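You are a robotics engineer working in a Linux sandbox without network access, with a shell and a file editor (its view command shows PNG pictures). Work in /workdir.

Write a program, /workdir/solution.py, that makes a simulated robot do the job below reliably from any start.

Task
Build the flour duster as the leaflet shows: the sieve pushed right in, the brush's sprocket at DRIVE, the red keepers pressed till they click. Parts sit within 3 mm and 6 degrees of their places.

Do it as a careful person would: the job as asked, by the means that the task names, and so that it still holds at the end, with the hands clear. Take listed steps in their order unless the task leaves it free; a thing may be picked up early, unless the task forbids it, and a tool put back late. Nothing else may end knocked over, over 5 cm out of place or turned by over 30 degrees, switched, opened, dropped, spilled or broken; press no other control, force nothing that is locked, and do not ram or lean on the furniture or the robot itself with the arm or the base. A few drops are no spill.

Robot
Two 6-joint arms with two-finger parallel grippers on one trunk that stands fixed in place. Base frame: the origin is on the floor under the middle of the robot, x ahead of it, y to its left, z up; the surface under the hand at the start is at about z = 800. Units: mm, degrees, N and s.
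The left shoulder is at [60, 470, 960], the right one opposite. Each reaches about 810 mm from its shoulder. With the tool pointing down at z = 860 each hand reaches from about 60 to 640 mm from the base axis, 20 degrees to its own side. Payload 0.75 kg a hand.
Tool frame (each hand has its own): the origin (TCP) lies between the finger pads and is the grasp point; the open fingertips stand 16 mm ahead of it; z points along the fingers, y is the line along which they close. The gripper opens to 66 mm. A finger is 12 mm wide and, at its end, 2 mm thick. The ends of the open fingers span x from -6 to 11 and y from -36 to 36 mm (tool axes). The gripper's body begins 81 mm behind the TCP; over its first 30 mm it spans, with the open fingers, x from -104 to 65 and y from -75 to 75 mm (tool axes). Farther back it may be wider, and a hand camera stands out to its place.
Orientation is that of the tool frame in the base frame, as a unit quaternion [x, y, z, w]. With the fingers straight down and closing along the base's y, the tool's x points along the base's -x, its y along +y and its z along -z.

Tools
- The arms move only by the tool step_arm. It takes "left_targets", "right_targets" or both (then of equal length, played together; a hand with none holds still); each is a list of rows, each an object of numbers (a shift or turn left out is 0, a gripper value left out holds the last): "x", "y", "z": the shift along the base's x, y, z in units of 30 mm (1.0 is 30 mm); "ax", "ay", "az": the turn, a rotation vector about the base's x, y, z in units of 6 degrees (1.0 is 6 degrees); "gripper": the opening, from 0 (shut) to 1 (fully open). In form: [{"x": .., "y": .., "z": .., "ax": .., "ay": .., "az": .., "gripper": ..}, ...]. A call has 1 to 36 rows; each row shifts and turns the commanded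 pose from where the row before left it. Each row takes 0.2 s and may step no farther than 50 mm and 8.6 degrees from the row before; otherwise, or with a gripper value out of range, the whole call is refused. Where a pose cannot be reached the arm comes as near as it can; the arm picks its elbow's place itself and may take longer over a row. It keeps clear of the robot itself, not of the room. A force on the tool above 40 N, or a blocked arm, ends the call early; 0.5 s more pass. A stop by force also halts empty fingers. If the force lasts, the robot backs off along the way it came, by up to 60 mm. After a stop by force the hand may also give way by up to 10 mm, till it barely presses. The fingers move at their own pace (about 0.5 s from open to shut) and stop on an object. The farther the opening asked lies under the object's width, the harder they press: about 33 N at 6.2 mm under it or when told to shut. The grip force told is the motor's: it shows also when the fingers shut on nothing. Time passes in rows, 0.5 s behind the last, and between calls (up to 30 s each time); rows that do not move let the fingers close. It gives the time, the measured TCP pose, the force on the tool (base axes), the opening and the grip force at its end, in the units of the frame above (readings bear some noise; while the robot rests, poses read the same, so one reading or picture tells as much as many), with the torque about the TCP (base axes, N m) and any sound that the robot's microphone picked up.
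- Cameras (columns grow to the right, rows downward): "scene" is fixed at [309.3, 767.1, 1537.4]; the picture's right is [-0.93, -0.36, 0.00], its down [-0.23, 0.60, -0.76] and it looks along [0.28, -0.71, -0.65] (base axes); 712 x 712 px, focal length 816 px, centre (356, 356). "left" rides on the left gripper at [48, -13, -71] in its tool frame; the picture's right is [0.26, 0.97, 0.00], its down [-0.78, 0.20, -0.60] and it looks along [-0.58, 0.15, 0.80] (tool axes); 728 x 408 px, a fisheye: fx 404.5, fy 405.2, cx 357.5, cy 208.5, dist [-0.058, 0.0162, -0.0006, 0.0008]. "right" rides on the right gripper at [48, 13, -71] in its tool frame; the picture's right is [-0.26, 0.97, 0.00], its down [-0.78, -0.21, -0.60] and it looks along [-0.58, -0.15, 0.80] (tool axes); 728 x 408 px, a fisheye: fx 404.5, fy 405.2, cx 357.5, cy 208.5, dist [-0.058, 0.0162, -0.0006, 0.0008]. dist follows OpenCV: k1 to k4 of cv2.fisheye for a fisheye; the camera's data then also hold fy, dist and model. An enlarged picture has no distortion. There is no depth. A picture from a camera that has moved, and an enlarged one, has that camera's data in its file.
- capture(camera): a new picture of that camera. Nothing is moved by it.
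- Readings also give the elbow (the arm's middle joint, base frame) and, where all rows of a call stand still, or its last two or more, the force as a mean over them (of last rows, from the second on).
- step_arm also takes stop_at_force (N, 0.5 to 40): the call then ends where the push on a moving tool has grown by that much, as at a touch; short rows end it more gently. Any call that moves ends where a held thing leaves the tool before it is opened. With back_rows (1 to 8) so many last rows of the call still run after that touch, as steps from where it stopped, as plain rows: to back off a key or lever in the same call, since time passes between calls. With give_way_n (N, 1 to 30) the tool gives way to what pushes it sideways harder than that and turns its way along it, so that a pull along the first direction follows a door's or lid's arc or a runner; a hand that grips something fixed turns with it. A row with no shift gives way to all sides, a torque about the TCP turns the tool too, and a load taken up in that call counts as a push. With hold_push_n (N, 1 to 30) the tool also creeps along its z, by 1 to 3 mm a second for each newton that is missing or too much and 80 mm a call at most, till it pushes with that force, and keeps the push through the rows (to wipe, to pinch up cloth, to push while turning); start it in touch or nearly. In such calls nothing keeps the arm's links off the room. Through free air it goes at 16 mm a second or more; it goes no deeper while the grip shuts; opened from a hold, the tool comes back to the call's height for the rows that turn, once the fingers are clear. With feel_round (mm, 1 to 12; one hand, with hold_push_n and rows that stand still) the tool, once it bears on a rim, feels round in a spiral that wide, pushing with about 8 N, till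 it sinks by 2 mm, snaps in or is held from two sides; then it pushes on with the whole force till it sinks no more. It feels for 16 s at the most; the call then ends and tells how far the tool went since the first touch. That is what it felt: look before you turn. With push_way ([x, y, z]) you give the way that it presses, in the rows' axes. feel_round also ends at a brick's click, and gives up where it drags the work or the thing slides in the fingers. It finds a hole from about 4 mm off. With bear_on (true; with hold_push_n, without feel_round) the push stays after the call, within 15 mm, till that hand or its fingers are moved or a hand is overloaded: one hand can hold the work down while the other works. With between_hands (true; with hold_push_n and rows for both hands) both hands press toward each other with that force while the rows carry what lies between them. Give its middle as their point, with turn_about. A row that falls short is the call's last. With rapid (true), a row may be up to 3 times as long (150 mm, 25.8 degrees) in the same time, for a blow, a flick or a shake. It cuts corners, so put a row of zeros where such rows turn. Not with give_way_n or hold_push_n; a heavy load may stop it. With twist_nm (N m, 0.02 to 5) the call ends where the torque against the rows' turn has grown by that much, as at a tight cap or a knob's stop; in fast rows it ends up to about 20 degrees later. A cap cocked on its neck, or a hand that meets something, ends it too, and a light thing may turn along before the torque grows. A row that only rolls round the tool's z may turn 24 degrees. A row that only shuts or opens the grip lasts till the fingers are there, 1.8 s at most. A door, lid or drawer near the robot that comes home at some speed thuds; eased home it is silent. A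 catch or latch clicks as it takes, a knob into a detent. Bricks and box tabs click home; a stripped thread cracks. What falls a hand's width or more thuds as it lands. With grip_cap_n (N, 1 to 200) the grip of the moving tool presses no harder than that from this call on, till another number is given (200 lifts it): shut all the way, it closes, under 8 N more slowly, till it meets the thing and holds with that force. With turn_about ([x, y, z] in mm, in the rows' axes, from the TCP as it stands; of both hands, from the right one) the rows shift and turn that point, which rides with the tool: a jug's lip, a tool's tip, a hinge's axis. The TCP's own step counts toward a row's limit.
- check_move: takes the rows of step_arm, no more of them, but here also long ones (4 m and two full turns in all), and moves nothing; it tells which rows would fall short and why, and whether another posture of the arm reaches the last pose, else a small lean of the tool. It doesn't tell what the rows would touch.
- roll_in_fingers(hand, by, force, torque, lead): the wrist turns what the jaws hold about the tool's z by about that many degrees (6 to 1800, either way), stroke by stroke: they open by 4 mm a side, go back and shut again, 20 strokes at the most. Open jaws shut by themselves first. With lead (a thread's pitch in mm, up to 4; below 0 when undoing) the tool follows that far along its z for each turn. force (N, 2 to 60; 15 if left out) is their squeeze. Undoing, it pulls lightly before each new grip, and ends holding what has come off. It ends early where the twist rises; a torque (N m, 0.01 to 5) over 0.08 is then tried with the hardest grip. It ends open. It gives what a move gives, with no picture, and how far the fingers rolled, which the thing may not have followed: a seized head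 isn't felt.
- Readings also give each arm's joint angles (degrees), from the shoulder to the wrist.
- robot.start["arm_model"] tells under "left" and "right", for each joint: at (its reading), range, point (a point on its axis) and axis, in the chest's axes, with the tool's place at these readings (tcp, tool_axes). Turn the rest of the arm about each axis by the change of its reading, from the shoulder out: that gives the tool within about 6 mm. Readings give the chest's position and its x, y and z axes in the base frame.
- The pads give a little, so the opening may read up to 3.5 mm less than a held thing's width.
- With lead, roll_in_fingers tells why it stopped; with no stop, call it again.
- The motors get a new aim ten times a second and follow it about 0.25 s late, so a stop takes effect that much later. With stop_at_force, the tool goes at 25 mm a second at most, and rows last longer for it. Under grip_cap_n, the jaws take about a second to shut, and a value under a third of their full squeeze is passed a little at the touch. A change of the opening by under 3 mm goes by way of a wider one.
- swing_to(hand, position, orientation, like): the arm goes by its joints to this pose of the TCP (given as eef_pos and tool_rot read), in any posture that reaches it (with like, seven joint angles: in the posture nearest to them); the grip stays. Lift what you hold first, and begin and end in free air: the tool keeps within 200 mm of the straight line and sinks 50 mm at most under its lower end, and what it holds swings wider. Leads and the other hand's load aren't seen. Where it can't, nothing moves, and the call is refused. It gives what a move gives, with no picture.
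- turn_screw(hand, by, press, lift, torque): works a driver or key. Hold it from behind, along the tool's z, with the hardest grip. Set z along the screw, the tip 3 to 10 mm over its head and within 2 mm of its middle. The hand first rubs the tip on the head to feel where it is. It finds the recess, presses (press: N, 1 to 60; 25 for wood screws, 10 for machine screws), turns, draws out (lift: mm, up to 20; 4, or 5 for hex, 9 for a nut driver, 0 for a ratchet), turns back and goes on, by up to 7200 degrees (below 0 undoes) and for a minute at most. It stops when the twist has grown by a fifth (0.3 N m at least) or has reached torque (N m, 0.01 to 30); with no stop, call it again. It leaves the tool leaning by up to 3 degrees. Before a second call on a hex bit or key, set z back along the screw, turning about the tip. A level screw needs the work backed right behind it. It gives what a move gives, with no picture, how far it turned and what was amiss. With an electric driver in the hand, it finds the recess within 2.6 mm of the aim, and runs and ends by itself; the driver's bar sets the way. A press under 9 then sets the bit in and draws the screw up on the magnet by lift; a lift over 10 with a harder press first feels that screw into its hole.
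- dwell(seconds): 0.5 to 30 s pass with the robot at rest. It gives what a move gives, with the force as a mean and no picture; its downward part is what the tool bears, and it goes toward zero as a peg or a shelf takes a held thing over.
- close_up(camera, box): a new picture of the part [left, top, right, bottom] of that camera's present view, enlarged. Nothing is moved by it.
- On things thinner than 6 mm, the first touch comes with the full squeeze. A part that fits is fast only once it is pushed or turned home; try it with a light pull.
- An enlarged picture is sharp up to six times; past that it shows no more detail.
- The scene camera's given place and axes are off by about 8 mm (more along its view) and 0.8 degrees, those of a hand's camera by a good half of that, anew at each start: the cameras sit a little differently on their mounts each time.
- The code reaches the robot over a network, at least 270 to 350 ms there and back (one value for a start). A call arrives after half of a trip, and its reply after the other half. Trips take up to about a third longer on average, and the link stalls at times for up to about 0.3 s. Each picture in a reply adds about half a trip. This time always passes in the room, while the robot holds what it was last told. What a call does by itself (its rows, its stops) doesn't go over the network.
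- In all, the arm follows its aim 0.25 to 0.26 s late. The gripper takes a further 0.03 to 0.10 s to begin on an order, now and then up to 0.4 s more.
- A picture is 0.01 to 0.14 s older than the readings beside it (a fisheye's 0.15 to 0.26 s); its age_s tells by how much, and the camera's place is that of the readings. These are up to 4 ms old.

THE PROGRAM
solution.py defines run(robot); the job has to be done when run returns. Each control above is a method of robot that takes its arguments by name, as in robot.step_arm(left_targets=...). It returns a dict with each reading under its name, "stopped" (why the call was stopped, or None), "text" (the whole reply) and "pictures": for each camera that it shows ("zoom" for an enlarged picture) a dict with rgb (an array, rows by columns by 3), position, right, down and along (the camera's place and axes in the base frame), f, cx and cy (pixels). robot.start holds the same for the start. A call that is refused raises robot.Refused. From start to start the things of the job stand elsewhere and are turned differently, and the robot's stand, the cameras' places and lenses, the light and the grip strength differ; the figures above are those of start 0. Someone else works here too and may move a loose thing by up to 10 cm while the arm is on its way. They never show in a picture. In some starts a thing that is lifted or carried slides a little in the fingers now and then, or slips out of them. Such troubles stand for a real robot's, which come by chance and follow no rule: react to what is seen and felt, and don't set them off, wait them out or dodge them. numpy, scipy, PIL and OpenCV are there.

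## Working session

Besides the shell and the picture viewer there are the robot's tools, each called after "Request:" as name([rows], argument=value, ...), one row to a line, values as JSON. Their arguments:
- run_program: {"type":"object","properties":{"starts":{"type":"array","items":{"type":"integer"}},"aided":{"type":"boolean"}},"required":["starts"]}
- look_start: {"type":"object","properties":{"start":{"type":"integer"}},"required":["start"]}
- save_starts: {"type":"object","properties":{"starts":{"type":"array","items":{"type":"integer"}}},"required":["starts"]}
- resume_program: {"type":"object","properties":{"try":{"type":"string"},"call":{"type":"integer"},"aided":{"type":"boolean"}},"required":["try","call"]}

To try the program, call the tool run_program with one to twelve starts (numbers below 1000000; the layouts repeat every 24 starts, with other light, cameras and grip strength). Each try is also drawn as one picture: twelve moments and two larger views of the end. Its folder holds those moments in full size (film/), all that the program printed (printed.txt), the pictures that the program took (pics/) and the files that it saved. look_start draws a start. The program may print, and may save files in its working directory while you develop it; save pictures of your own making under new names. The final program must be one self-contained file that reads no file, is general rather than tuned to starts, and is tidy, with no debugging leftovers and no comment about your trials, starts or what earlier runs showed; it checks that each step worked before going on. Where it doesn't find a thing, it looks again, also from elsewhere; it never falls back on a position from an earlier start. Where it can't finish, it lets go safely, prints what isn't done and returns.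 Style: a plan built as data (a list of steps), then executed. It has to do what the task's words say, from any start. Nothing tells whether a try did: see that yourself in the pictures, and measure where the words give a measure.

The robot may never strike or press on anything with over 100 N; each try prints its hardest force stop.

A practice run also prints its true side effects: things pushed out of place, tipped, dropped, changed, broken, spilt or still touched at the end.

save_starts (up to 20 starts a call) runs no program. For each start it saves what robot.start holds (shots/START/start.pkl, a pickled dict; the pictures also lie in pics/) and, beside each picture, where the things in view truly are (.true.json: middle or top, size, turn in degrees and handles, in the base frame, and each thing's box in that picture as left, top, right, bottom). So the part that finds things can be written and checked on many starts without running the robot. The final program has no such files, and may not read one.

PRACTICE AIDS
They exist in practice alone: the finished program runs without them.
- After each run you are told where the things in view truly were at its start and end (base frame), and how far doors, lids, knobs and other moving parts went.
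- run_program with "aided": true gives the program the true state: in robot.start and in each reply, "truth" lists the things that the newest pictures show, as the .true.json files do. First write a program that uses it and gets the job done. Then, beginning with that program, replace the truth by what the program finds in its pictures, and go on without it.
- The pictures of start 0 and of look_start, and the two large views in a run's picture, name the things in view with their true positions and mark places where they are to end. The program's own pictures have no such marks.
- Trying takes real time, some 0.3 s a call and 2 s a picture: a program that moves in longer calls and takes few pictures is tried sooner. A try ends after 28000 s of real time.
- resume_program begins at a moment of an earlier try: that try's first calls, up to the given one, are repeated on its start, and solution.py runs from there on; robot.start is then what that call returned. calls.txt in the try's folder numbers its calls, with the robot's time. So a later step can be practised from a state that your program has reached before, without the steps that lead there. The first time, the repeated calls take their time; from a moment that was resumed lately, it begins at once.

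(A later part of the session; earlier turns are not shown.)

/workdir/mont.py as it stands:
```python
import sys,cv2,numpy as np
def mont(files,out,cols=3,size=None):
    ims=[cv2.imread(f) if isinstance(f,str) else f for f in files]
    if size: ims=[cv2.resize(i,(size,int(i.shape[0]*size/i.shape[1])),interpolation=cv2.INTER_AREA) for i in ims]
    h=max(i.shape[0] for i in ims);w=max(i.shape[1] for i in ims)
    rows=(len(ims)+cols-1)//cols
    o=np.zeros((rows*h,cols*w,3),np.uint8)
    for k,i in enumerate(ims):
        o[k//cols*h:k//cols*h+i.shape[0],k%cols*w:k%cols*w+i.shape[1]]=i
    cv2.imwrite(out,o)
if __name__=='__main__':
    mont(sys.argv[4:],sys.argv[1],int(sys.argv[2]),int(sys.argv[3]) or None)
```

```bash
cd /workdir; cat runs/005*/printed.txt; ls runs/005*/pics | head -20
```

```text
/workdir/runs/005_start10 True 2
[317.7, 154.9, 1042.5]
{'x': 0} 2 real 1.3 1.1 [317.7, 154.9, 1042.5] [0.002, 1.0, 0.006, -0.004] [-0.3, 0.3, -0.2] [50.7, 9.9, 0.0, 80.8, 0.0, 90.2, 50.5] None []
time_s: 1.1
left_eef_pos: [317.7, 154.9, 1042.5]
left_tool_rot: [0.002, 1.0, 0.006, -0.004]
left_contact_force: [-0.3, 0.3, -0.2]
left_mean force: [-0.26, 0.65, -0.13]
left_torque: [-0.02, 0.07, -0.02]
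left_width: 65.9
left_grasp_force: 0.1
left_joint angles: [50.7, 9.9, 0.0, 80.8, 0.0, 90.2, 50.5]
left_elbow: [129.9, 384.5, 1245.8]
right_eef_pos: [340.3, -91.3, 1041.8]
right_tool_rot: [-0.003, 1.0, -0.007, -0.004]
right_contact_force: [-1.3, -1.3, -0.5]
right_mean force: [-1.08, -1.74, -1.3]
right_torque: [0.23, -0.06, 0.02]
right_width: 65.9
right_grasp_force: 0.0
right_joint angles: [53.5, 23.9, 0.0, 60.1, 0.0, 97.0, 53.2]
right_elbow: [163.3, -330.3, 1213.3]
left joints allow a turn about the tool's z of: [220.0, -120.0]
chest position: [-0.1, -0.1, 960.0]
chest axes: [[1.0, 0.0, 0.0], [0.0, 1.0, 0.0], [0.0, 0.0, 1.0]]
{'x': 0} 2 real 1.5 2.3 [317.7, 154.9, 1042.5] [0.002, 1.0, 0.006, -0.004] [-0.6, 0.5, -0.6] [50.8, 9.9, 0.0, 80.8, 0.0, 90.2, 50.5] None []
{'x': 1} 4 real 1.9 3.9 [435.7, 155.4, 1041.5] [0.0, 1.0, 0.005, -0.004] [-10.7, 7.6, -5.7] [40.0, 28.8, 0.0, 52.2, -0.1, 99.8, 39.9] None []
{'x': 0} 2 real 1.3 5.1 [436.2, 154.9, 1041.8] [0.0, 1.0, 0.004, -0.004] [-11.2, 9.1, -6.4] [40.0, 28.9, 0.0, 51.9, -0.1, 99.9, 39.9] None []
{'x': 0} 10 real 3.3 7.9 [436.6, 154.7, 1041.9] [0.0, 1.0, 0.004, -0.004] [-9.3, 7.7, -5.3] [40.0, 29.0, 0.0, 51.8, -0.1, 99.9, 39.9] None []
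{'z': -1} 3 real 1.6 9.3 [436.6, 154.8, 951.9] [0.001, 1.0, 0.005, -0.005] [4.4, -4.3, 3.0] [39.9, 28.9, 0.0, 69.3, -0.1, 82.7, 39.8] None []
{'x': 0} 5 real 1.7 11.1 [436.4, 155.4, 950.8] [0.001, 1.0, 0.005, -0.005] [4.9, -3.7, 3.1] [39.9, 28.9, 0.0, 69.5, -0.1, 82.6, 39.8] None []
{'x': 0.03333333333333333} 1 real 1.6 12.1 [436.4, 155.5, 950.7] [0.001, 1.0, 0.005, -0.005] [-2.2, 1.6, 0.4] [39.9, 28.9, 0.0, 69.5, -0.1, 82.6, 39.8] None []
{'x': 0.03333333333333333} 1 real 1.0 13.1 [436.5, 155.5, 950.7] [0.002, 1.0, 0.005, -0.005] [-6.6, 4.1, -1.9] [39.9, 28.9, 0.0, 69.5, -0.1, 82.6, 39.7] None []
{'x': 0.03333333333333333} 1 real 1.1 14.1 [437.6, 156.3, 951.0] [0.002, 1.0, 0.005, -0.005] [-8.6, 7.2, -2.4] [39.8, 28.9, 0.0, 69.4, -0.1, 82.6, 39.5] None []
{'x': 0.03333333333333333} 1 real 1.0 15.1 [438.7, 155.7, 951.3] [0.002, 1.0, 0.004, -0.004] [-10.1, 8.1, -2.8] [39.7, 29.1, 0.0, 69.0, -0.1, 82.7, 39.5] None []
{'x': 0.03333333333333333} 1 real 1.1 16.1 [439.6, 155.9, 951.8] [0.002, 1.0, 0.004, -0.004] [-9.9, 7.2, -2.5] [39.6, 29.1, 0.0, 68.8, -0.1, 82.8, 39.4] None []
{'x': -0.03333333333333333} 1 real 1.1 17.1 [440.0, 156.2, 951.9] [0.002, 1.0, 0.004, -0.004] [-4.8, 3.4, 0.1] [39.6, 29.2, 0.0, 68.8, -0.1, 82.8, 39.4] None []
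{'x': -0.03333333333333333} 1 real 1.5 18.1 [440.1, 156.1, 951.9] [0.002, 1.0, 0.004, -0.004] [-2.5, 1.4, 0.5] [39.6, 29.2, 0.0, 68.8, -0.1, 82.8, 39.4] None []
{'x': -0.03333333333333333} 1 real 1.0 19.1 [440.0, 156.1, 951.8] [0.002, 1.0, 0.004, -0.004] [-0.9, 0.6, 0.3] [39.6, 29.2, 0.0, 68.8, -0.1, 82.8, 39.4] None []
{'x': -0.03333333333333333} 1 real 1.1 20.1 [439.2, 156.3, 951.1] [0.002, 1.0, 0.005, -0.005] [5.2, -4.8, 2.8] [39.6, 29.2, 0.0, 68.9, -0.1, 82.8, 39.4] None []
{'x': -0.03333333333333333} 1 real 1.0 21.1 [438.1, 155.6, 949.7] [0.002, 1.0, 0.006, -0.006] [7.4, -4.5, 2.6] [39.8, 29.2, 0.0, 69.2, -0.1, 82.6, 39.5] None []
{'x': -0.03333333333333333} 1 real 1.0 22.1 [437.2, 156.2, 948.2] [0.002, 1.0, 0.007, -0.008] [7.6, -6.0, 2.2] [39.8, 29.2, 0.0, 69.4, -0.1, 82.6, 39.5] None []
{'x': -0.03333333333333333} 1 real 1.0 23.1 [436.8, 156.1, 947.8] [0.002, 1.0, 0.008, -0.008] [7.7, -5.9, 2.3] [39.8, 29.2, 0.0, 69.5, -0.1, 82.6, 39.6] None []
{'x': -0.03333333333333333} 1 real 1.5 24.1 [435.5, 155.4, 946.5] [0.002, 1.0, 0.009, -0.009] [8.2, -7.0, 2.6] [40.0, 29.1, 0.0, 69.8, -0.1, 82.4, 39.7] None []
{'z': 0.03333333333333333} 1 real 1.0 25.1 [434.7, 156.2, 945.3] [0.002, 1.0, 0.01, -0.009] [4.1, -3.5, -0.2] [40.0, 29.1, 0.0, 70.1, -0.1, 82.4, 39.7] None []
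{'z': 0.03333333333333333} 1 real 1.0 26.1 [434.7, 156.2, 945.4] [0.002, 1.0, 0.01, -0.009] [5.2, -3.4, -1.6] [40.0, 29.1, 0.0, 70.1, -0.1, 82.4, 39.7] None []
{'z': 0.03333333333333333} 1 real 1.0 27.1 [434.4, 156.5, 945.6] [0.002, 1.0, 0.01, -0.01] [3.1, -3.0, -2.4] [40.0, 29.1, 0.0, 70.1, -0.1, 82.5, 39.7] None []
{'z': 0.03333333333333333} 1 real 1.0 28.1 [434.3, 156.4, 945.8] [0.002, 1.0, 0.01, -0.01] [3.3, -2.1, -2.0] [40.0, 29.1, 0.0, 70.1, -0.1, 82.5, 39.7] None []
{'z': 0.03333333333333333} 1 real 1.1 29.1 [433.6, 157.1, 946.1] [0.002, 1.0, 0.011, -0.012] [-0.5, 1.7, -3.8] [40.0, 29.0, 0.0, 70.1, -0.1, 82.8, 39.8] None []
{'z': -0.03333333333333333} 1 real 1.8 30.1 [433.7, 157.0, 946.4] [0.002, 1.0, 0.011, -0.011] [1.8, -1.6, -3.4] [40.0, 29.0, 0.0, 70.0, -0.1, 82.8, 39.8] None []
{'z': -0.03333333333333333} 1 real 1.0 31.1 [433.9, 157.0, 946.8] [0.002, 1.0, 0.01, -0.011] [2.9, -1.8, -1.0] [40.0, 29.0, 0.0, 70.0, -0.1, 82.8, 39.8] None []
{'z': -0.03333333333333333} 1 real 1.0 32.2 [434.2, 156.8, 946.9] [0.002, 1.0, 0.01, -0.011] [5.3, -3.1, 0.7] [40.0, 29.0, 0.0, 70.0, -0.1, 82.7, 39.8] None []
{'z': -0.03333333333333333} 1 real 1.0 33.2 [434.2, 156.7, 947.0] [0.002, 1.0, 0.009, -0.011] [5.1, -4.4, -0.2] [40.0, 29.0, 0.0, 70.0, -0.1, 82.7, 39.8] None []
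{'z': -0.03333333333333333} 1 real 1.0 34.2 [434.3, 156.1, 946.4] [0.002, 1.0, 0.009, -0.009] [8.7, -6.6, 2.3] [40.0, 29.0, 0.0, 70.2, -0.1, 82.3, 39.8] None []
{'z': -0.03333333333333333} 1 real 1.0 35.2 [434.4, 155.9, 946.3] [0.002, 1.0, 0.008, -0.008] [8.9, -6.3, 2.1] [40.0, 28.9, 0.0, 70.2, -0.1, 82.2, 39.8] None []
{'z': -0.03333333333333333} 1 real 1.6 36.2 [434.6, 155.8, 946.1] [0.002, 1.0, 0.008, -0.008] [7.7, -6.5, 2.0] [40.0, 28.9, 0.0, 70.3, -0.1, 82.1, 39.8] None []
{'z': -0.03333333333333333} 1 real 1.0 37.2 [434.8, 155.6, 945.7] [0.002, 1.0, 0.007, -0.007] [7.5, -5.6, 3.0] [40.0, 28.9, 0.0, 70.4, -0.1, 81.9, 39.8] None []
{'y': 0.03333333333333333} 1 real 1.1 38.2 [434.6, 155.7, 945.4] [0.002, 1.0, 0.008, -0.007] [8.1, -6.9, 1.6] [40.0, 28.9, 0.0, 70.4, -0.1, 81.9, 39.8] None []
{'y': 0.03333333333333333} 1 real 1.1 39.3 [433.8, 156.5, 943.8] [0.002, 1.0, 0.009, -0.009] [8.8, -7.0, 2.5] [40.0, 28.9, 0.0, 70.8, -0.1, 81.7, 39.8] None []
{'y': 0.03333333333333333} 1 real 1.0 40.3 [433.9, 157.2, 943.3] [0.002, 1.0, 0.009, -0.009] [8.8, -8.0, 1.3] [40.0, 28.9, 0.0, 70.9, -0.1, 81.7, 39.7] None []
{'y': 0.03333333333333333} 1 real 1.2 41.3 [433.4, 158.1, 941.9] [0.002, 1.0, 0.01, -0.01] [9.3, -8.1, 1.8] [39.9, 28.8, 0.0, 71.2, -0.1, 81.6, 39.7] None []
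{'y': 0.03333333333333333} 1 real 1.7 42.3 [433.4, 158.9, 940.8] [0.002, 1.0, 0.011, -0.01] [11.0, -8.7, 0.3] [39.8, 28.8, 0.0, 71.5, -0.1, 81.4, 39.6] None []
{'y': -0.03333333333333333} 1 real 1.1 43.3 [433.4, 159.0, 940.9] [0.002, 1.0, 0.011, -0.01] [2.2, -3.4, -1.4] [39.8, 28.8, 0.0, 71.5, -0.1, 81.4, 39.6] None []
{'y': -0.03333333333333333} 1 real 1.1 44.3 [433.4, 159.0, 941.1] [0.002, 1.0, 0.011, -0.01] [7.9, -5.3, 0.6] [39.8, 28.8, 0.0, 71.5, -0.1, 81.4, 39.6] None []
{'y': -0.03333333333333333} 1 real 1.1 45.3 [433.4, 159.0, 941.2] [0.002, 1.0, 0.011, -0.01] [3.2, -2.4, -1.6] [39.8, 28.7, 0.0, 71.5, -0.1, 81.4, 39.6] None []
{'y': -0.03333333333333333} 1 real 1.1 46.3 [433.5, 159.1, 941.5] [0.002, 1.0, 0.01, -0.01] [-2.4, 1.8, -2.4] [39.8, 28.7, 0.0, 71.5, -0.1, 81.4, 39.6] None []
{'y': -0.03333333333333333} 1 real 1.0 47.3 [432.8, 158.0, 941.8] [0.002, 1.0, 0.01, -0.009] [-3.4, 3.8, -4.0] [40.0, 28.7, 0.0, 71.5, -0.1, 81.4, 39.7] None []
{'y': -0.03333333333333333} 1 real 1.7 48.3 [433.3, 157.5, 943.4] [0.002, 1.0, 0.009, -0.009] [-5.7, 4.7, -4.2] [40.0, 28.7, 0.0, 71.1, -0.1, 81.6, 39.8] None []
{'y': -0.03333333333333333} 1 real 1.3 49.5 [433.0, 156.2, 944.2] [0.002, 1.0, 0.009, -0.008] [-5.1, 4.6, -3.7] [40.1, 28.7, 0.0, 71.0, -0.1, 81.6, 39.9] None []
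{'y': -0.03333333333333333} 1 real 1.3 50.5 [433.5, 155.4, 945.8] [0.002, 1.0, 0.007, -0.007] [-6.7, 6.5, -3.1] [40.1, 28.7, 0.0, 70.7, -0.1, 81.7, 39.9] None []
{'stopped': None, 'text': 'left hand would fall short: row 1 (row 1: the arm is stretched; short by 197.0 mm and 0.0 degrees; no clear posture reaches the last pose from here)', 'left hand would fall short': 'row 1 (row 1: the arm is stretched; short by 197.0 mm and 0.0 degrees; no clear posture reaches the last pose from here)', 'pictures': {}} 0.5412850379943848
dict_keys(['stopped', 'text', 'taken', 'pictures']) taken 2.468015193939209
dict_keys(['stopped', 'text', '1.89 times; it has an f, cx and cy of its own', 'pictures']) 1.89 times; it has an f, cx and cy of its own 2.4317264556884766 {'position': array([ 386.3,  140.8, 1017. ]), 'right': array([-0.2528,  0.9674,  0.0181]), 'down': array([0.7846, 0.1939, 0.589 ]), 'along': array([ 0.5662,  0.1631, -0.8079]), 'f': 763.2, 'cx': 357.2, 'cy': 485.3, 'age_s': 0.231, 'rgb': (728, 728, 3)}
dict_keys(['stopped', 'text', '0.55 times; it has an f, cx and cy of its own', 'pictures']) 0.55 times; it has an f, cx and cy of its own 2.4789154529571533 {'position': array([ 386.3,  140.7, 1017.1]), 'right': array([-0.2527,  0.9674,  0.0179]), 'down': array([0.7845, 0.194 , 0.5891]), 'along': array([ 0.5663,  0.163 , -0.8079]), 'f': 220.8, 'cx': 348.8, 'cy': 370.3, 'age_s': 0.243, 'rgb': (728, 728, 3)}
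dict_keys(['stopped', 'text', '2.03 times; it has an f, cx and cy of its own', 'pictures']) 2.03 times; it has an f, cx and cy of its own 2.1741220951080322 {'position': array([ 386.4,  140.7, 1017.2]), 'right': array([-0.2527,  0.9674,  0.0178]), 'down': array([0.7844, 0.194 , 0.5892]), 'along': array([ 0.5665,  0.1629, -0.8078]), 'f': 819.2, 'cx': -303.5, 'cy': 535.9, 'age_s': 0.248, 'rgb': (728, 728, 3)}
time_s: 54.1
left_eef_pos: [433.9, 155.1, 946.3]
left_tool_rot: [0.002, 1.0, 0.007, -0.006]
left_contact_force: [-5.6, 5.0, -2.8]
left_mean force: [-5.58, 5.25, -2.53]
left_torque: [-0.13, -0.18, 0.01]
left_width: 65.9
left_grasp_force: 0.0
left_joint angles: [40.2, 28.7, 0.0, 70.6, -0.1, 81.7, 39.9]
left_elbow: [212.5, 339.1, 1192.9]
right_eef_pos: [340.2, -91.1, 1042.2]
right_tool_rot: [-0.002, 1.0, -0.006, -0.005]
right_contact_force: [0.0, 0.0, -0.2]
right_mean force: [-0.11, 0.25, 0.14]
right_torque: [-0.05, -0.02, 0.0]
right_width: 65.9
right_grasp_force: 0.1
right_joint angles: [53.5, 23.9, 0.0, 60.0, 0.1, 97.0, 53.2]
right_elbow: [163.3, -330.3, 1213.3]
chest position: [-0.1, -0.1, 960.0]
chest axes: [[1.0, 0.0, 0.0], [0.0, 1.0, 0.0], [0.0, 0.0, 1.0]] 1.5524742603302002
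000_left.json
000_left.png
000_right.json
000_right.png
000_scene.json
000_scene.png
056_left.json
056_left.png
057_zoom.json
057_zoom.png
058_zoom.json
058_zoom.png
059_zoom.json
059_zoom.png
```

```bash
cd /workdir; python3 - <<'E'
import pickle,cv2,numpy as np
from mont import mont
ims=[]
for s in range(6,24):
    d=pickle.load(open(f'shots/{s}/start.pkl','rb'))
    im=d['pictures']['scene']['rgb'][:,:,::-1].copy()
    cv2.putText(im,str(s),(10,40),0,1.4,(0,255,255),3)
    ims.append(im)
mont(ims[:9],'v/a.png',3,560);mont(ims[9:],'v/b.png',3,560)
E
```

```text
(no output)
```

View /workdir/v/a.png

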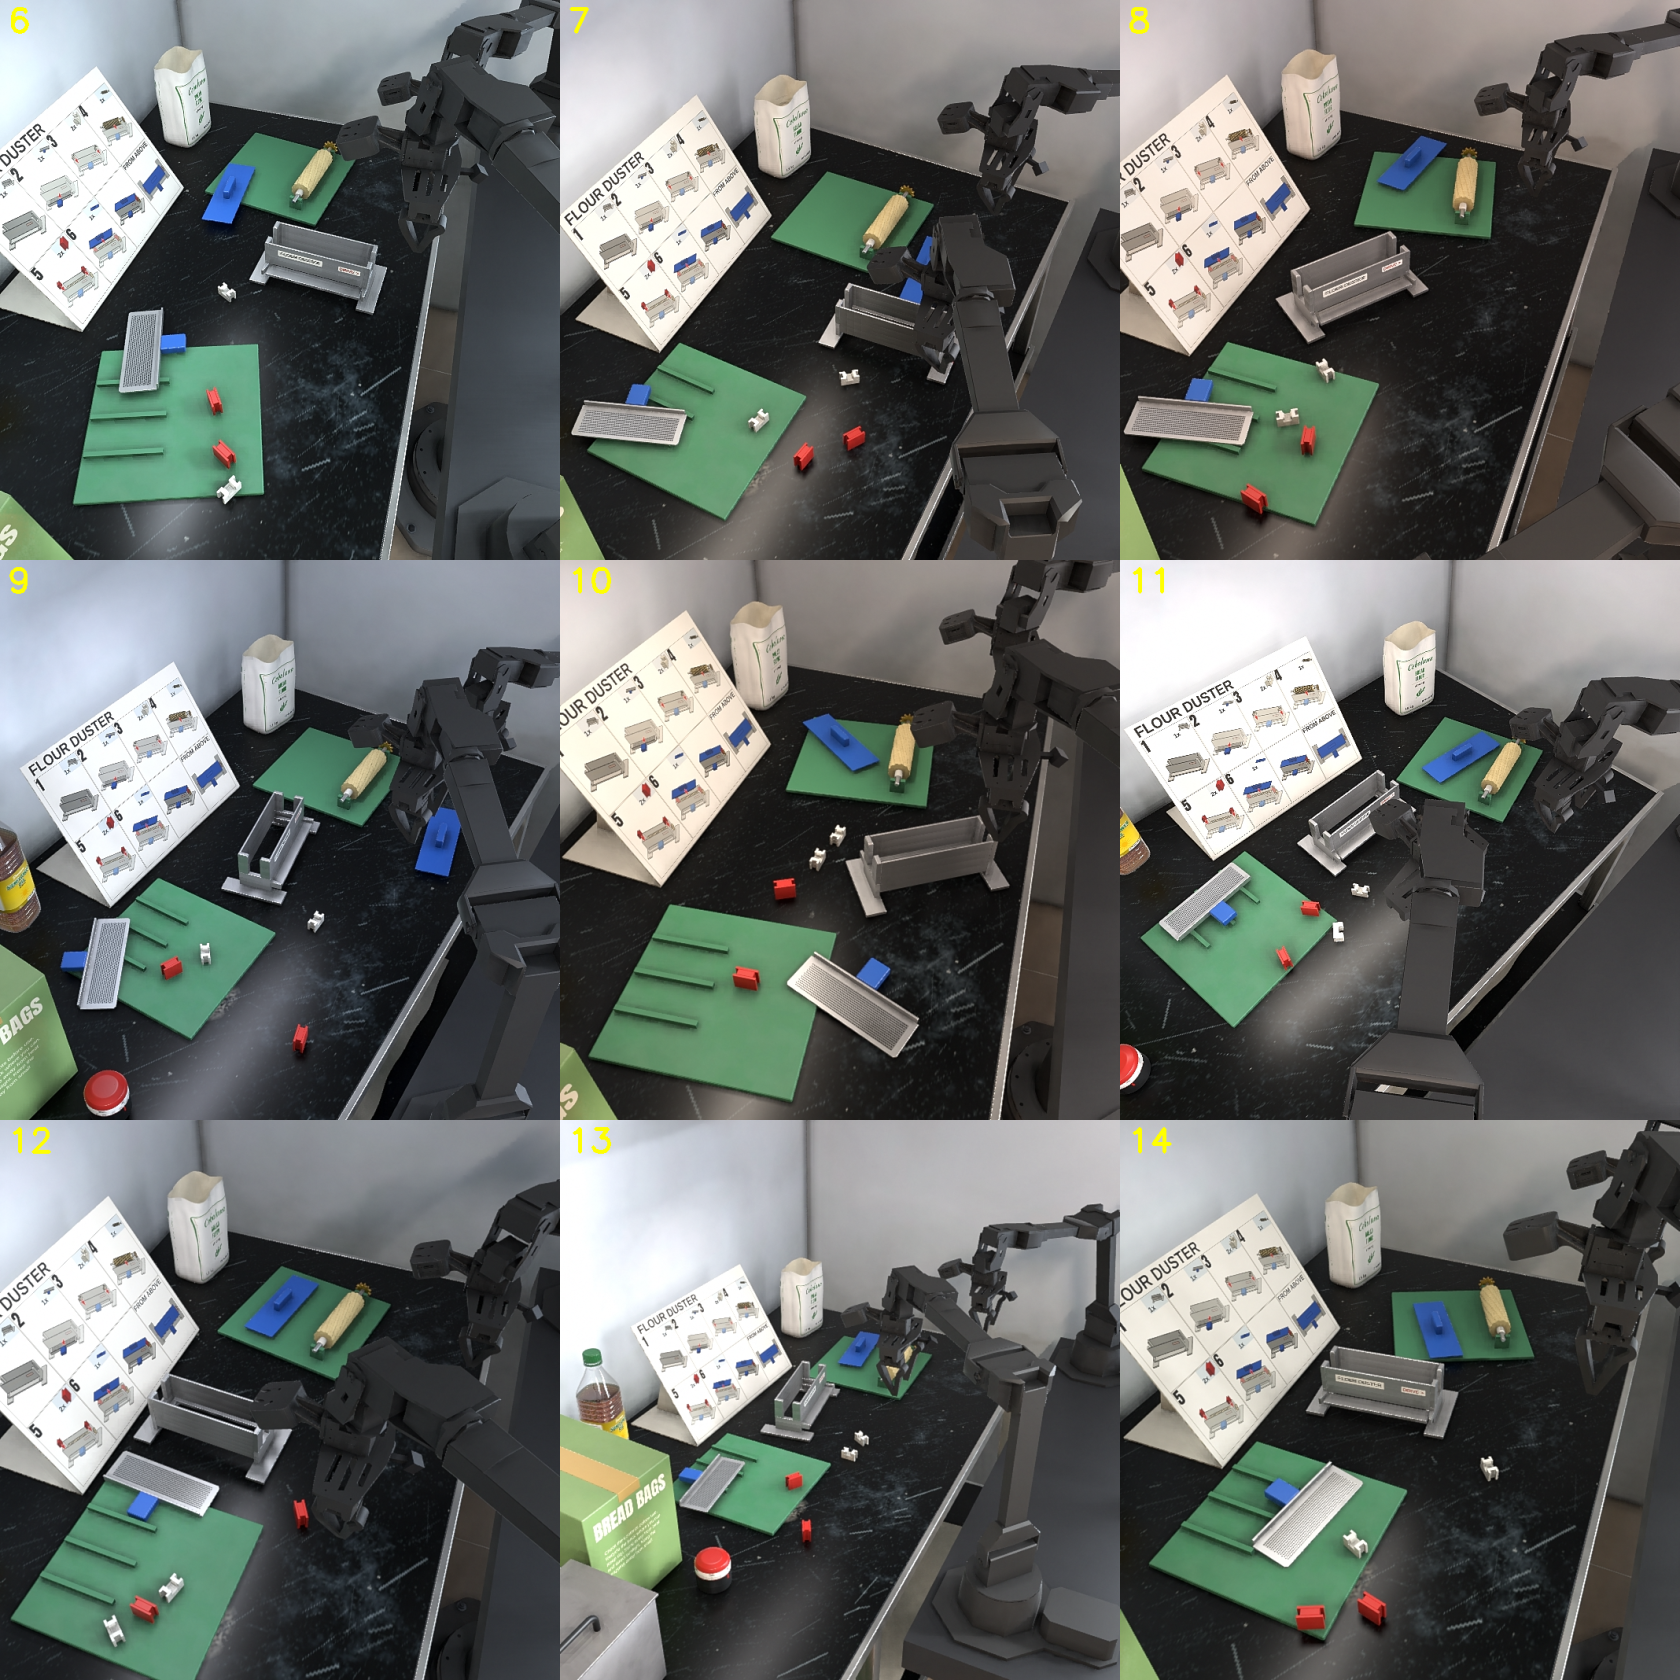

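View /workdir/v/b.png

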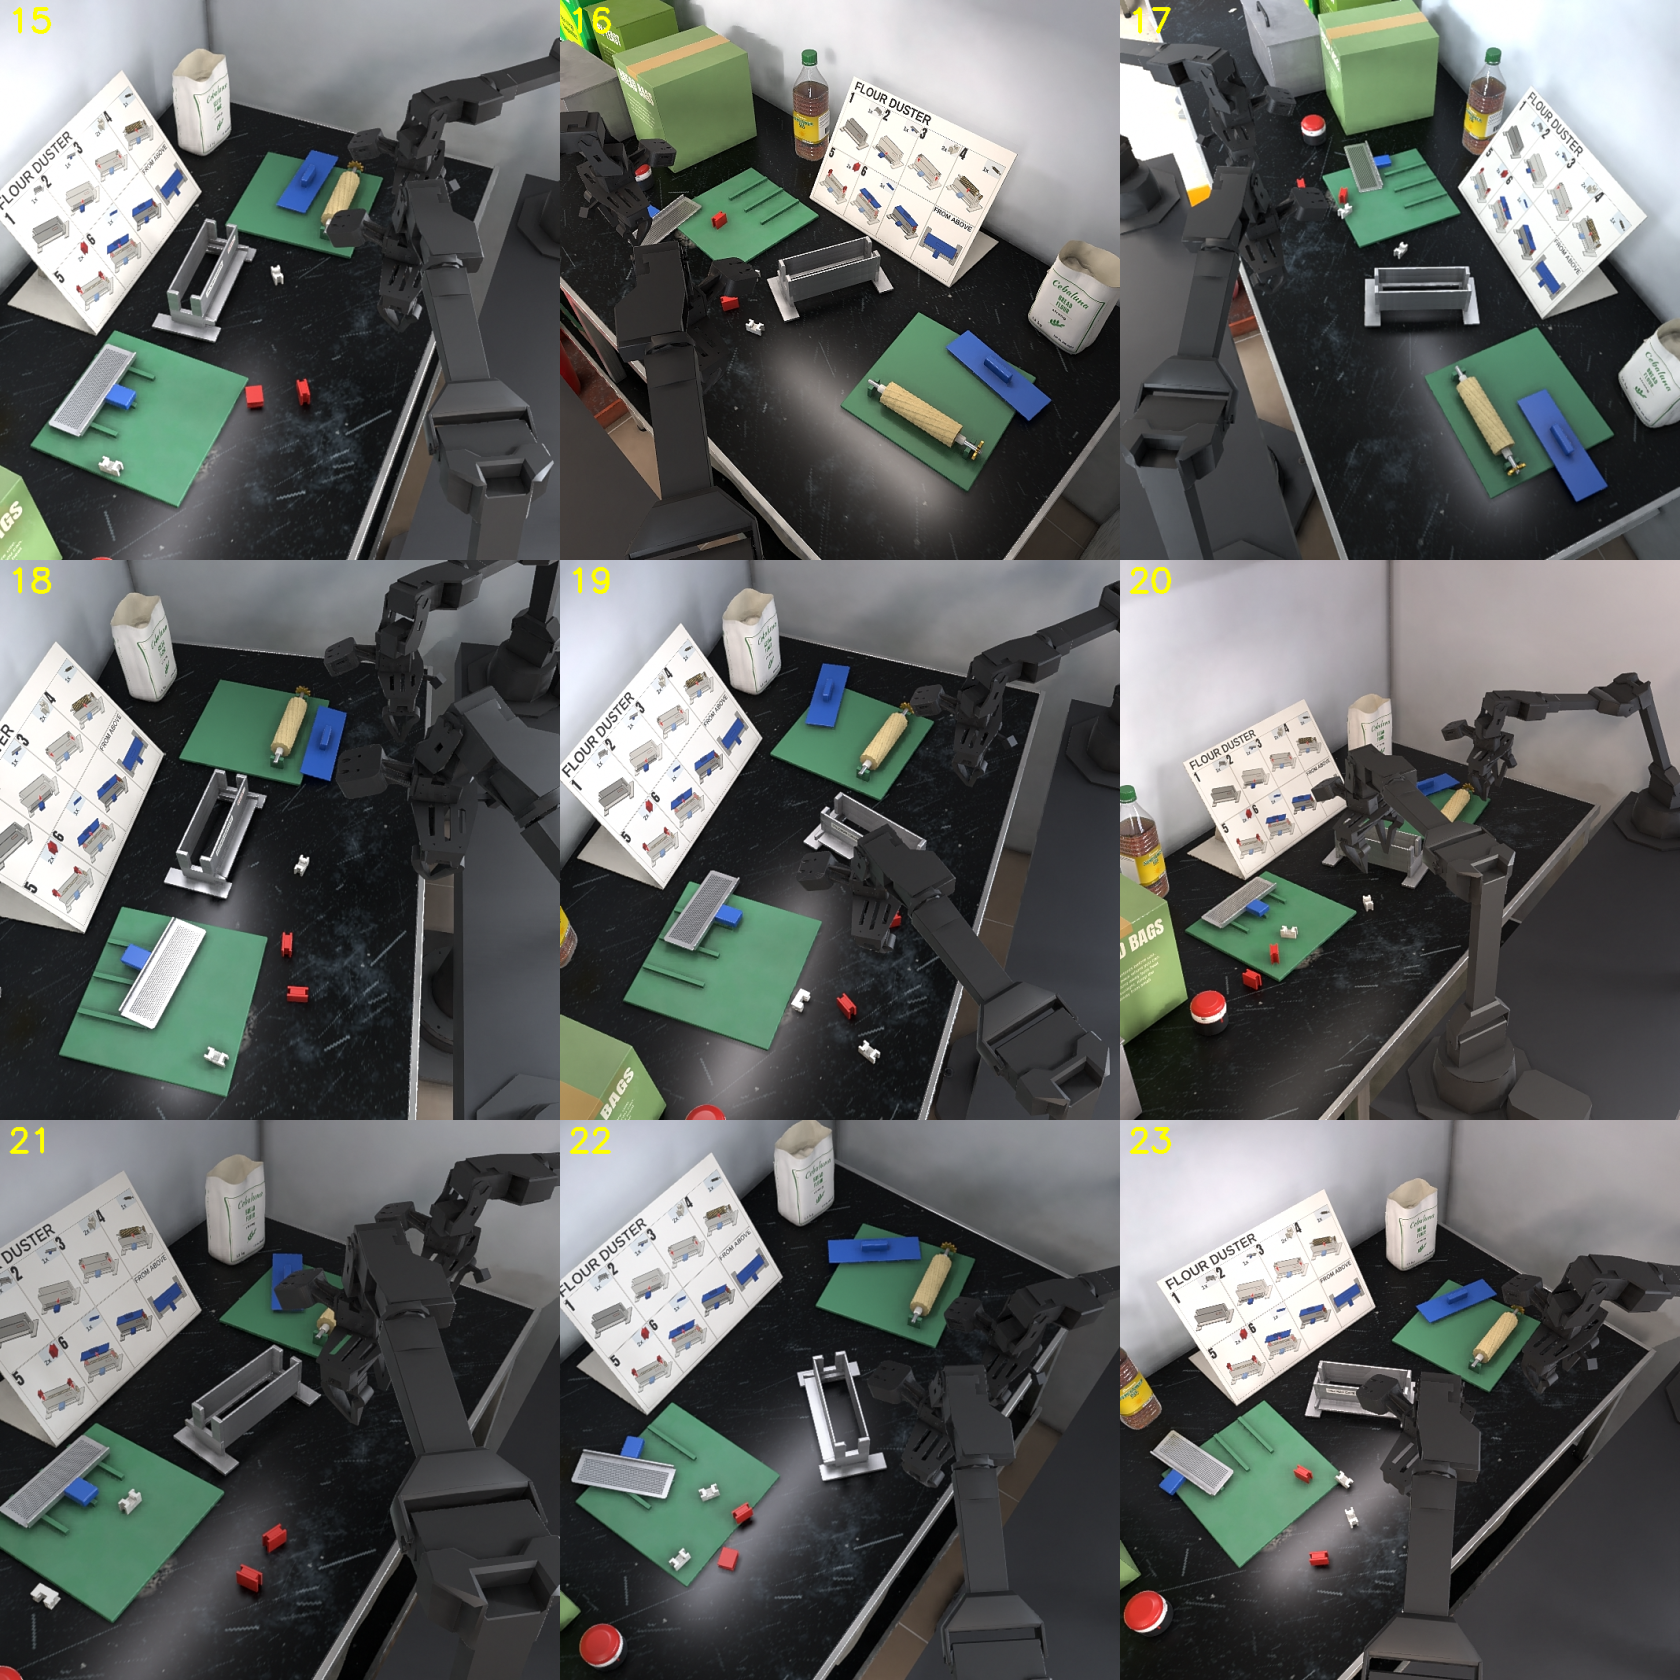

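```bash
mkdir -p /workdir/dev; cd /workdir/dev; cat > base.py <<'E'
import numpy as np, cv2, pickle, time, os
from scipy.spatial.transform import Rotation
np.set_printoptions(precision=2, suppress=True, linewidth=170)
def rot(v): return Rotation.from_rotvec(np.asarray(v,float),degrees=True).as_matrix()
def rvec(R): return Rotation.from_matrix(R).as_rotvec(degrees=True)
def Rx(a): return rot([a,0,0])
def Ry(a): return rot([0,a,0])
def Rz(a): return rot([0,0,a])
def pose(R=None,p=(0,0,0)):
    T=np.eye(4)
    if R is not None: T[:3,:3]=R
    T[:3,3]=p
    return T
def inv(T): return pose(T[:3,:3].T,-T[:3,:3].T@T[:3,3])
def app(T,P): return np.asarray(P,float)@T[:3,:3].T+T[:3,3]
def unit(v):
    v=np.asarray(v,float); return v/np.linalg.norm(v)
DOWN=np.diag([-1.,1,-1])
SIDE={'left':1,'right':-1}
UP=np.array([59.55,0,300.]);FORE=300.;TOOL=199.7
def chain(hand,q):
    s=SIDE[hand]
    o=np.array([60,470*s,960.])
    R1=Rz(-s*q[0]);R2=R1@Ry(q[1]);e=o+R2@UP;R3=R2@Ry(q[2]);w=e+R3[:,2]*FORE
    R4=R3@Rz(-s*q[3]);R5=R4@Ry(q[4]);R6=R5@Rz(-s*q[5])
    T=pose(R6,w+R6[:,2]*TOOL)
    pts=np.array([o,o,e,w,w,w]);ax=np.array([[0,0,-s],R1[:,1],R1[:,1],-s*R3[:,2],R4[:,1],-s*R5[:,2]])
    return T,pts,ax
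def fk(hand,q): return chain(hand,q)[0]
def jac(hand,q):
    T,pts,ax=chain(hand,q)
    return np.vstack([np.cross(ax,T[:3,3]-pts).T*np.pi/180,ax.T])
def ik(hand,T):
    s=SIDE[hand]
    w=T[:3,3]-T[:3,2]*TOOL-np.array([60,470*s,960.])
    a1=np.degrees(np.arctan2(w[1],w[0]));r=np.hypot(w[0],w[1]);d=np.hypot(r,w[2]);L=np.linalg.norm(UP)
    c=(d*d-L*L-FORE**2)/(2*L*FORE)
    if abs(c)>1: return None
    b=np.arccos(c);off=np.degrees(np.arctan2(UP[0],UP[2]))
    q2=np.degrees(np.arctan2(r,w[2])-np.arctan2(FORE*np.sin(b),L+FORE*np.cos(b)))-off
    q3=np.degrees(b)+off
    M=(Rz(a1)@Ry(q2+q3)).T@T[:3,:3]
    a5=np.degrees(np.arccos(np.clip(M[2,2],-1,1)));a4=np.degrees(np.arctan2(M[1,2],M[0,2]));a6=np.degrees(np.arctan2(M[2,1],-M[2,0]))
    return np.array([-s*a1,q2,q3,-s*a4,a5,-s*a6])
def read_pose(r,h): return pose(Rotation.from_quat(r[h+'_tool_rot']).as_matrix(),r[h+'_eef_pos'])
def read_q(r,h): return np.delete(np.array(r[h+'_joint angles']),2)
def cam_pose(p):
    R=np.array([p['right'],p['down'],p['along']]).T
    return pose(Rotation.from_matrix(R).as_matrix(),p['position'])
def project(p,Xc):
    Xc=np.asarray(Xc,float)
    x,y,z=Xc[...,0],Xc[...,1],Xc[...,2]
    if p.get('model')=='fisheye':
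        r=np.hypot(x,y)+1e-9;t=np.arctan2(r,z);k=p['dist'];t2=t*t
        g=t*(1+t2*(k[0]+t2*(k[1]+t2*(k[2]+t2*k[3]))))/r
    else: g=1/np.maximum(z,1e-3)
    return np.stack([p['cx']+p['f']*x*g,p['cy']+p.get('fy',p['f'])*y*g],-1)
class Logged:
    def __init__(s,robot):
        s.robot=robot;s.start=robot.start;s.Refused=robot.Refused;s.n=0;s.last=robot.start
        s.f=open('log.pkl','wb');pickle.dump(('start',{},robot.start),s.f)
    def __getattr__(s,name):
        def call(**k):
            r=getattr(s.robot,name)(**k);s.n+=1
            if 'time_s' in r: s.last=r
            pickle.dump((name,k,r),s.f);s.f.flush()
            return r
        return call
    def note(s,*a): pickle.dump(('note',a,{}),s.f);s.f.flush()
def load(d):
    f=open(d+'/log.pkl','rb');o=[]
    while True:
        try:o.append(pickle.load(f))
        except EOFError: return o
class Arm:
    def __init__(s,robot,hand):
        s.r=robot;s.h=hand;s.cmd=read_pose(robot.start,hand)
        s.E=inv(s.cmd)@cam_pose(robot.start['pictures'][hand])
    def rows(s,T,step=30,turn=6,g=None):
        dp=T[:3,3]-s.cmd[:3,3];dr=rvec(T[:3,:3]@s.cmd[:3,:3].T)
        n=int(max(1,np.ceil(np.linalg.norm(dp)/step),np.ceil(np.linalg.norm(dr)/turn)))
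        row=dict(zip(['x','y','z','ax','ay','az'],map(float,np.r_[dp/30,dr/6]/n)))
        if g is not None: row['gripper']=g
        s.cmd=T.copy()
        return [row]*n
    def send(s,rows,**k):
        for i in range(0,len(rows),36):
            r=s.r.step_arm(**{s.h+'_targets':rows[i:i+36]},**k)
            if r['stopped']: print('STOP',r['stopped']);break
        return r
    def go(s,T,step=30,turn=6,g=None,**k): return s.send(s.rows(T,step,turn,g),**k)
    def T(s): return read_pose(s.r.last,s.h)
    def zoom(s,X,rad):
        p=s.r.start['pictures'][s.h]
        Xc=app(inv(s.T()@s.E),X);u=project(p,Xc);h=p['f']*rad/np.linalg.norm(Xc)
        box=[int(max(0,u[0]-h)),int(max(0,u[1]-h)),int(min(728,u[0]+h)),int(min(408,u[1]+h))]
        return s.r.close_up(camera=s.h,box=box)['pictures']['zoom']
def truth_pose(t): return pose(Rz(t['yaw']),t['centre'])
def thing(T,name,i=0): return [t for t in T if name in t['name']][i]
E
cat > /workdir/solution.py <<'E'
import sys; sys.path.insert(0,'/workdir/dev')
from base import *
def run(robot):
    robot=Logged(robot)
    L,R=Arm(robot,'left'),Arm(robot,'right')
    R.go(pose(Rz(0)@DOWN,[330,-400,1100]))
    W=truth_pose(thing(robot.start['truth'],'trough'))@pose(None,[0,0,-44])
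    def view(X,az,el,dist,roll=0,rad=(140,)):
        # tool z along direction (az, el below horizontal), camera axis through X
        Rt=Rz(az)@Ry(-(90-el))@DOWN@Rz(roll)
        T=pose(Rt);C=T@L.E
        T[:3,3]=X-dist*C[:3,2]-C[:3,3]
        q=ik('left',T);print(robot.n,T[:3,3],q)
        if q is None or T[2,3]<905: return
        L.go(T);robot.dwell(seconds=1)
        for r in rad:
            if np.isscalar(r): L.zoom(X,r)
            else: L.zoom(app(W,r[0]),r[1])
    c=app(W,[0,0,50])
    view(c,-55,90,260)
    view(c,-55,115,260,rad=(140,([95,0,60],55),([-95,0,60],55)))
    view(c,-145,90,260)
    view(c,-190,90,260)
    view(c,-238,90,260,rad=(140,([95,-20,40],55),([-95,-20,40],55)))
    view(c,-238,100,260)
    view(c,-145,100,260)
    view(c,-55,90,260,rad=())
    view(c,30,90,260,rad=(140,([95,0,50],55),([-95,0,50],55)))
    view(c,30,115,260)
    view(c,75,90,260)
E
cd /workdir; python3 - <<'E'
import sys; sys.path.insert(0,'/workdir/dev')
from base import *
for s in range(4):
    d=pickle.load(open(f'shots/{s}/start.pkl','rb'))
    for h in SIDE:
        m=d['arm_model'][h];q=np.delete(m['at'],2)
        print(fk(h,q)[:3,3]-np.array(m['tcp'])-[0,0,960],ik(h,read_pose(d,h))-read_q(d,h),(inv(read_pose(d,h))@cam_pose(d['pictures'][h]))[:3,3],rvec((inv(read_pose(d,h))@cam_pose(d['pictures'][h]))[:3,:3]),d['pictures'][h]['f'],d['pictures'][h]['cx'],d['pictures'][h]['cy'])
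E
```

```text
[-0.11  0.03  0.02] [ 0.   -0.06  0.   -0.15 -0.04  0.09] [ 48.09 -11.99 -70.85] [-31.13 -24.04  72.39] 404.5 357.5 208.5
[-0.05  0.02  0.06] [-0.03 -0.08  0.1  -0.1  -0.05  0.02] [ 47.58  12.19 -71.19] [-25.69 -33.34 100.74] 404.5 357.5 208.5
[-0.05 -0.07  0.14] [-0.02  0.01  0.03  0.02 -0.1  -0.05] [ 47.85 -14.02 -70.54] [-31.32 -23.97  72.41] 404.5 357.5 208.5
[-0.08 -0.01  0.04] [ 0.01  0.01  0.05 -0.1  -0.05  0.03] [ 48.23  13.7  -71.2 ] [-25.73 -33.3  100.88] 404.5 357.5 208.5
[-0.12 -0.03 -0.02] [ 0.04 -0.09  0.15 -0.02 -0.12  0.02] [ 47.14 -12.59 -70.45] [-31.25 -24.04  72.44] 404.5 357.5 208.5
[-0.03  0.02  0.03] [ 0.03 -0.01  0.05 -0.01 -0.06 -0.02] [ 48.84  12.49 -71.39] [-25.71 -33.47 100.85] 404.5 357.5 208.5
[-0.06  0.05  0.07] [ 0.05 -0.05  0.06 -0.03 -0.11  0.03] [ 48.58 -11.79 -70.54] [-31.17 -23.94  72.41] 404.5 357.5 208.5
[-0.11  0.01  0.09] [-0.01 -0.01 -0.04 -0.09 -0.03 -0.05] [ 47.69  12.39 -71.1 ] [-25.72 -33.44 100.82] 404.5 357.5 208.5
```

Request:
run_program(starts=[10], aided=true)

```text
start 10: the program ran to its end; ended at 31 s after 17 calls; force stops 0; side effects: none; picture: runs/006_start10/film.png
truly, at the start (base frame, mm): flour duster trough middle [403.0, 59.0, 844.0], turned 33.0 degrees; sieve drawer middle [441.0, 306.0, 812.0], turned -17.0 degrees; shaft bearing middle [567.0, 21.0, 809.0], turned 175.0 degrees; shaft bearing middle [582.0, 86.0, 809.0], turned 177.0 degrees; brush roller middle [515.0, -231.0, 833.0], turned -82.0 degrees; duster lid middle [650.0, -242.0, 824.0], turned 140.0 degrees; bearing keeper middle [593.0, 343.0, 821.0], turned 96.0 degrees; bearing keeper middle [607.0, 168.0, 813.0], turned 119.0 degrees; green fittings board middle [588.0, -217.0, 818.0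], turned -82.0 degrees; green parts board middle [622.0, 361.0, 808.0], turned -84.0 degrees
truly, at the end (base frame, mm): flour duster trough middle [403.0, 59.0, 844.0], turned 33.0 degrees; sieve drawer middle [441.0, 306.0, 812.0], turned -17.0 degrees; shaft bearing middle [567.0, 21.0, 809.0], turned 175.0 degrees; shaft bearing middle [582.0, 86.0, 809.0], turned 177.0 degrees; brush roller middle [515.0, -231.0, 833.0], turned -82.0 degrees; duster lid middle [650.0, -242.0, 824.0], turned 140.0 degrees; bearing keeper middle [593.0, 343.0, 821.0], turned 96.0 degrees; bearing keeper middle [607.0, 168.0, 813.0], turned 119.0 degrees; green fittings board middle [588.0, -217.0, 818.0], turned -82.0 degrees
1 [323.   126.83 988.04] [52.53 15.16 83.7  -0.   81.13 -2.47]
4 [ 361.91   71.25 1017.98] None
4 [470.83 139.   988.04] [  38.86   37.13   48.18   -0.     94.69 -106.14]
7 [507.53  67.61 988.04] None
7 [479.34 -12.92 988.04] None
7 [ 465.82    8.71 1003.56] None
7 [ 449.93  124.37 1003.56] [  45.31   33.43   52.24   -9.87   92.59 -100.28]
10 [323.   126.83 988.04] [52.53 15.16 83.7  -0.   81.13 -2.47]
12 [328.46 -14.79 988.04] [ 61.02  47.97  28.32  -0.   103.71  91.02]
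17 [ 387.21   19.14 1017.98] None
17 [402.47 -45.89 988.04] None
```

```bash
cd /workdir; ls runs/006_start10/pics/*zoom.png; python3 mont.py v/a.png 3 0 runs/006_start10/pics/*zoom.png
```

```text
runs/006_start10/pics/005_zoom.png
runs/006_start10/pics/009_zoom.png
runs/006_start10/pics/013_zoom.png
runs/006_start10/pics/020_zoom.png
runs/006_start10/pics/021_zoom.png
runs/006_start10/pics/022_zoom.png
```

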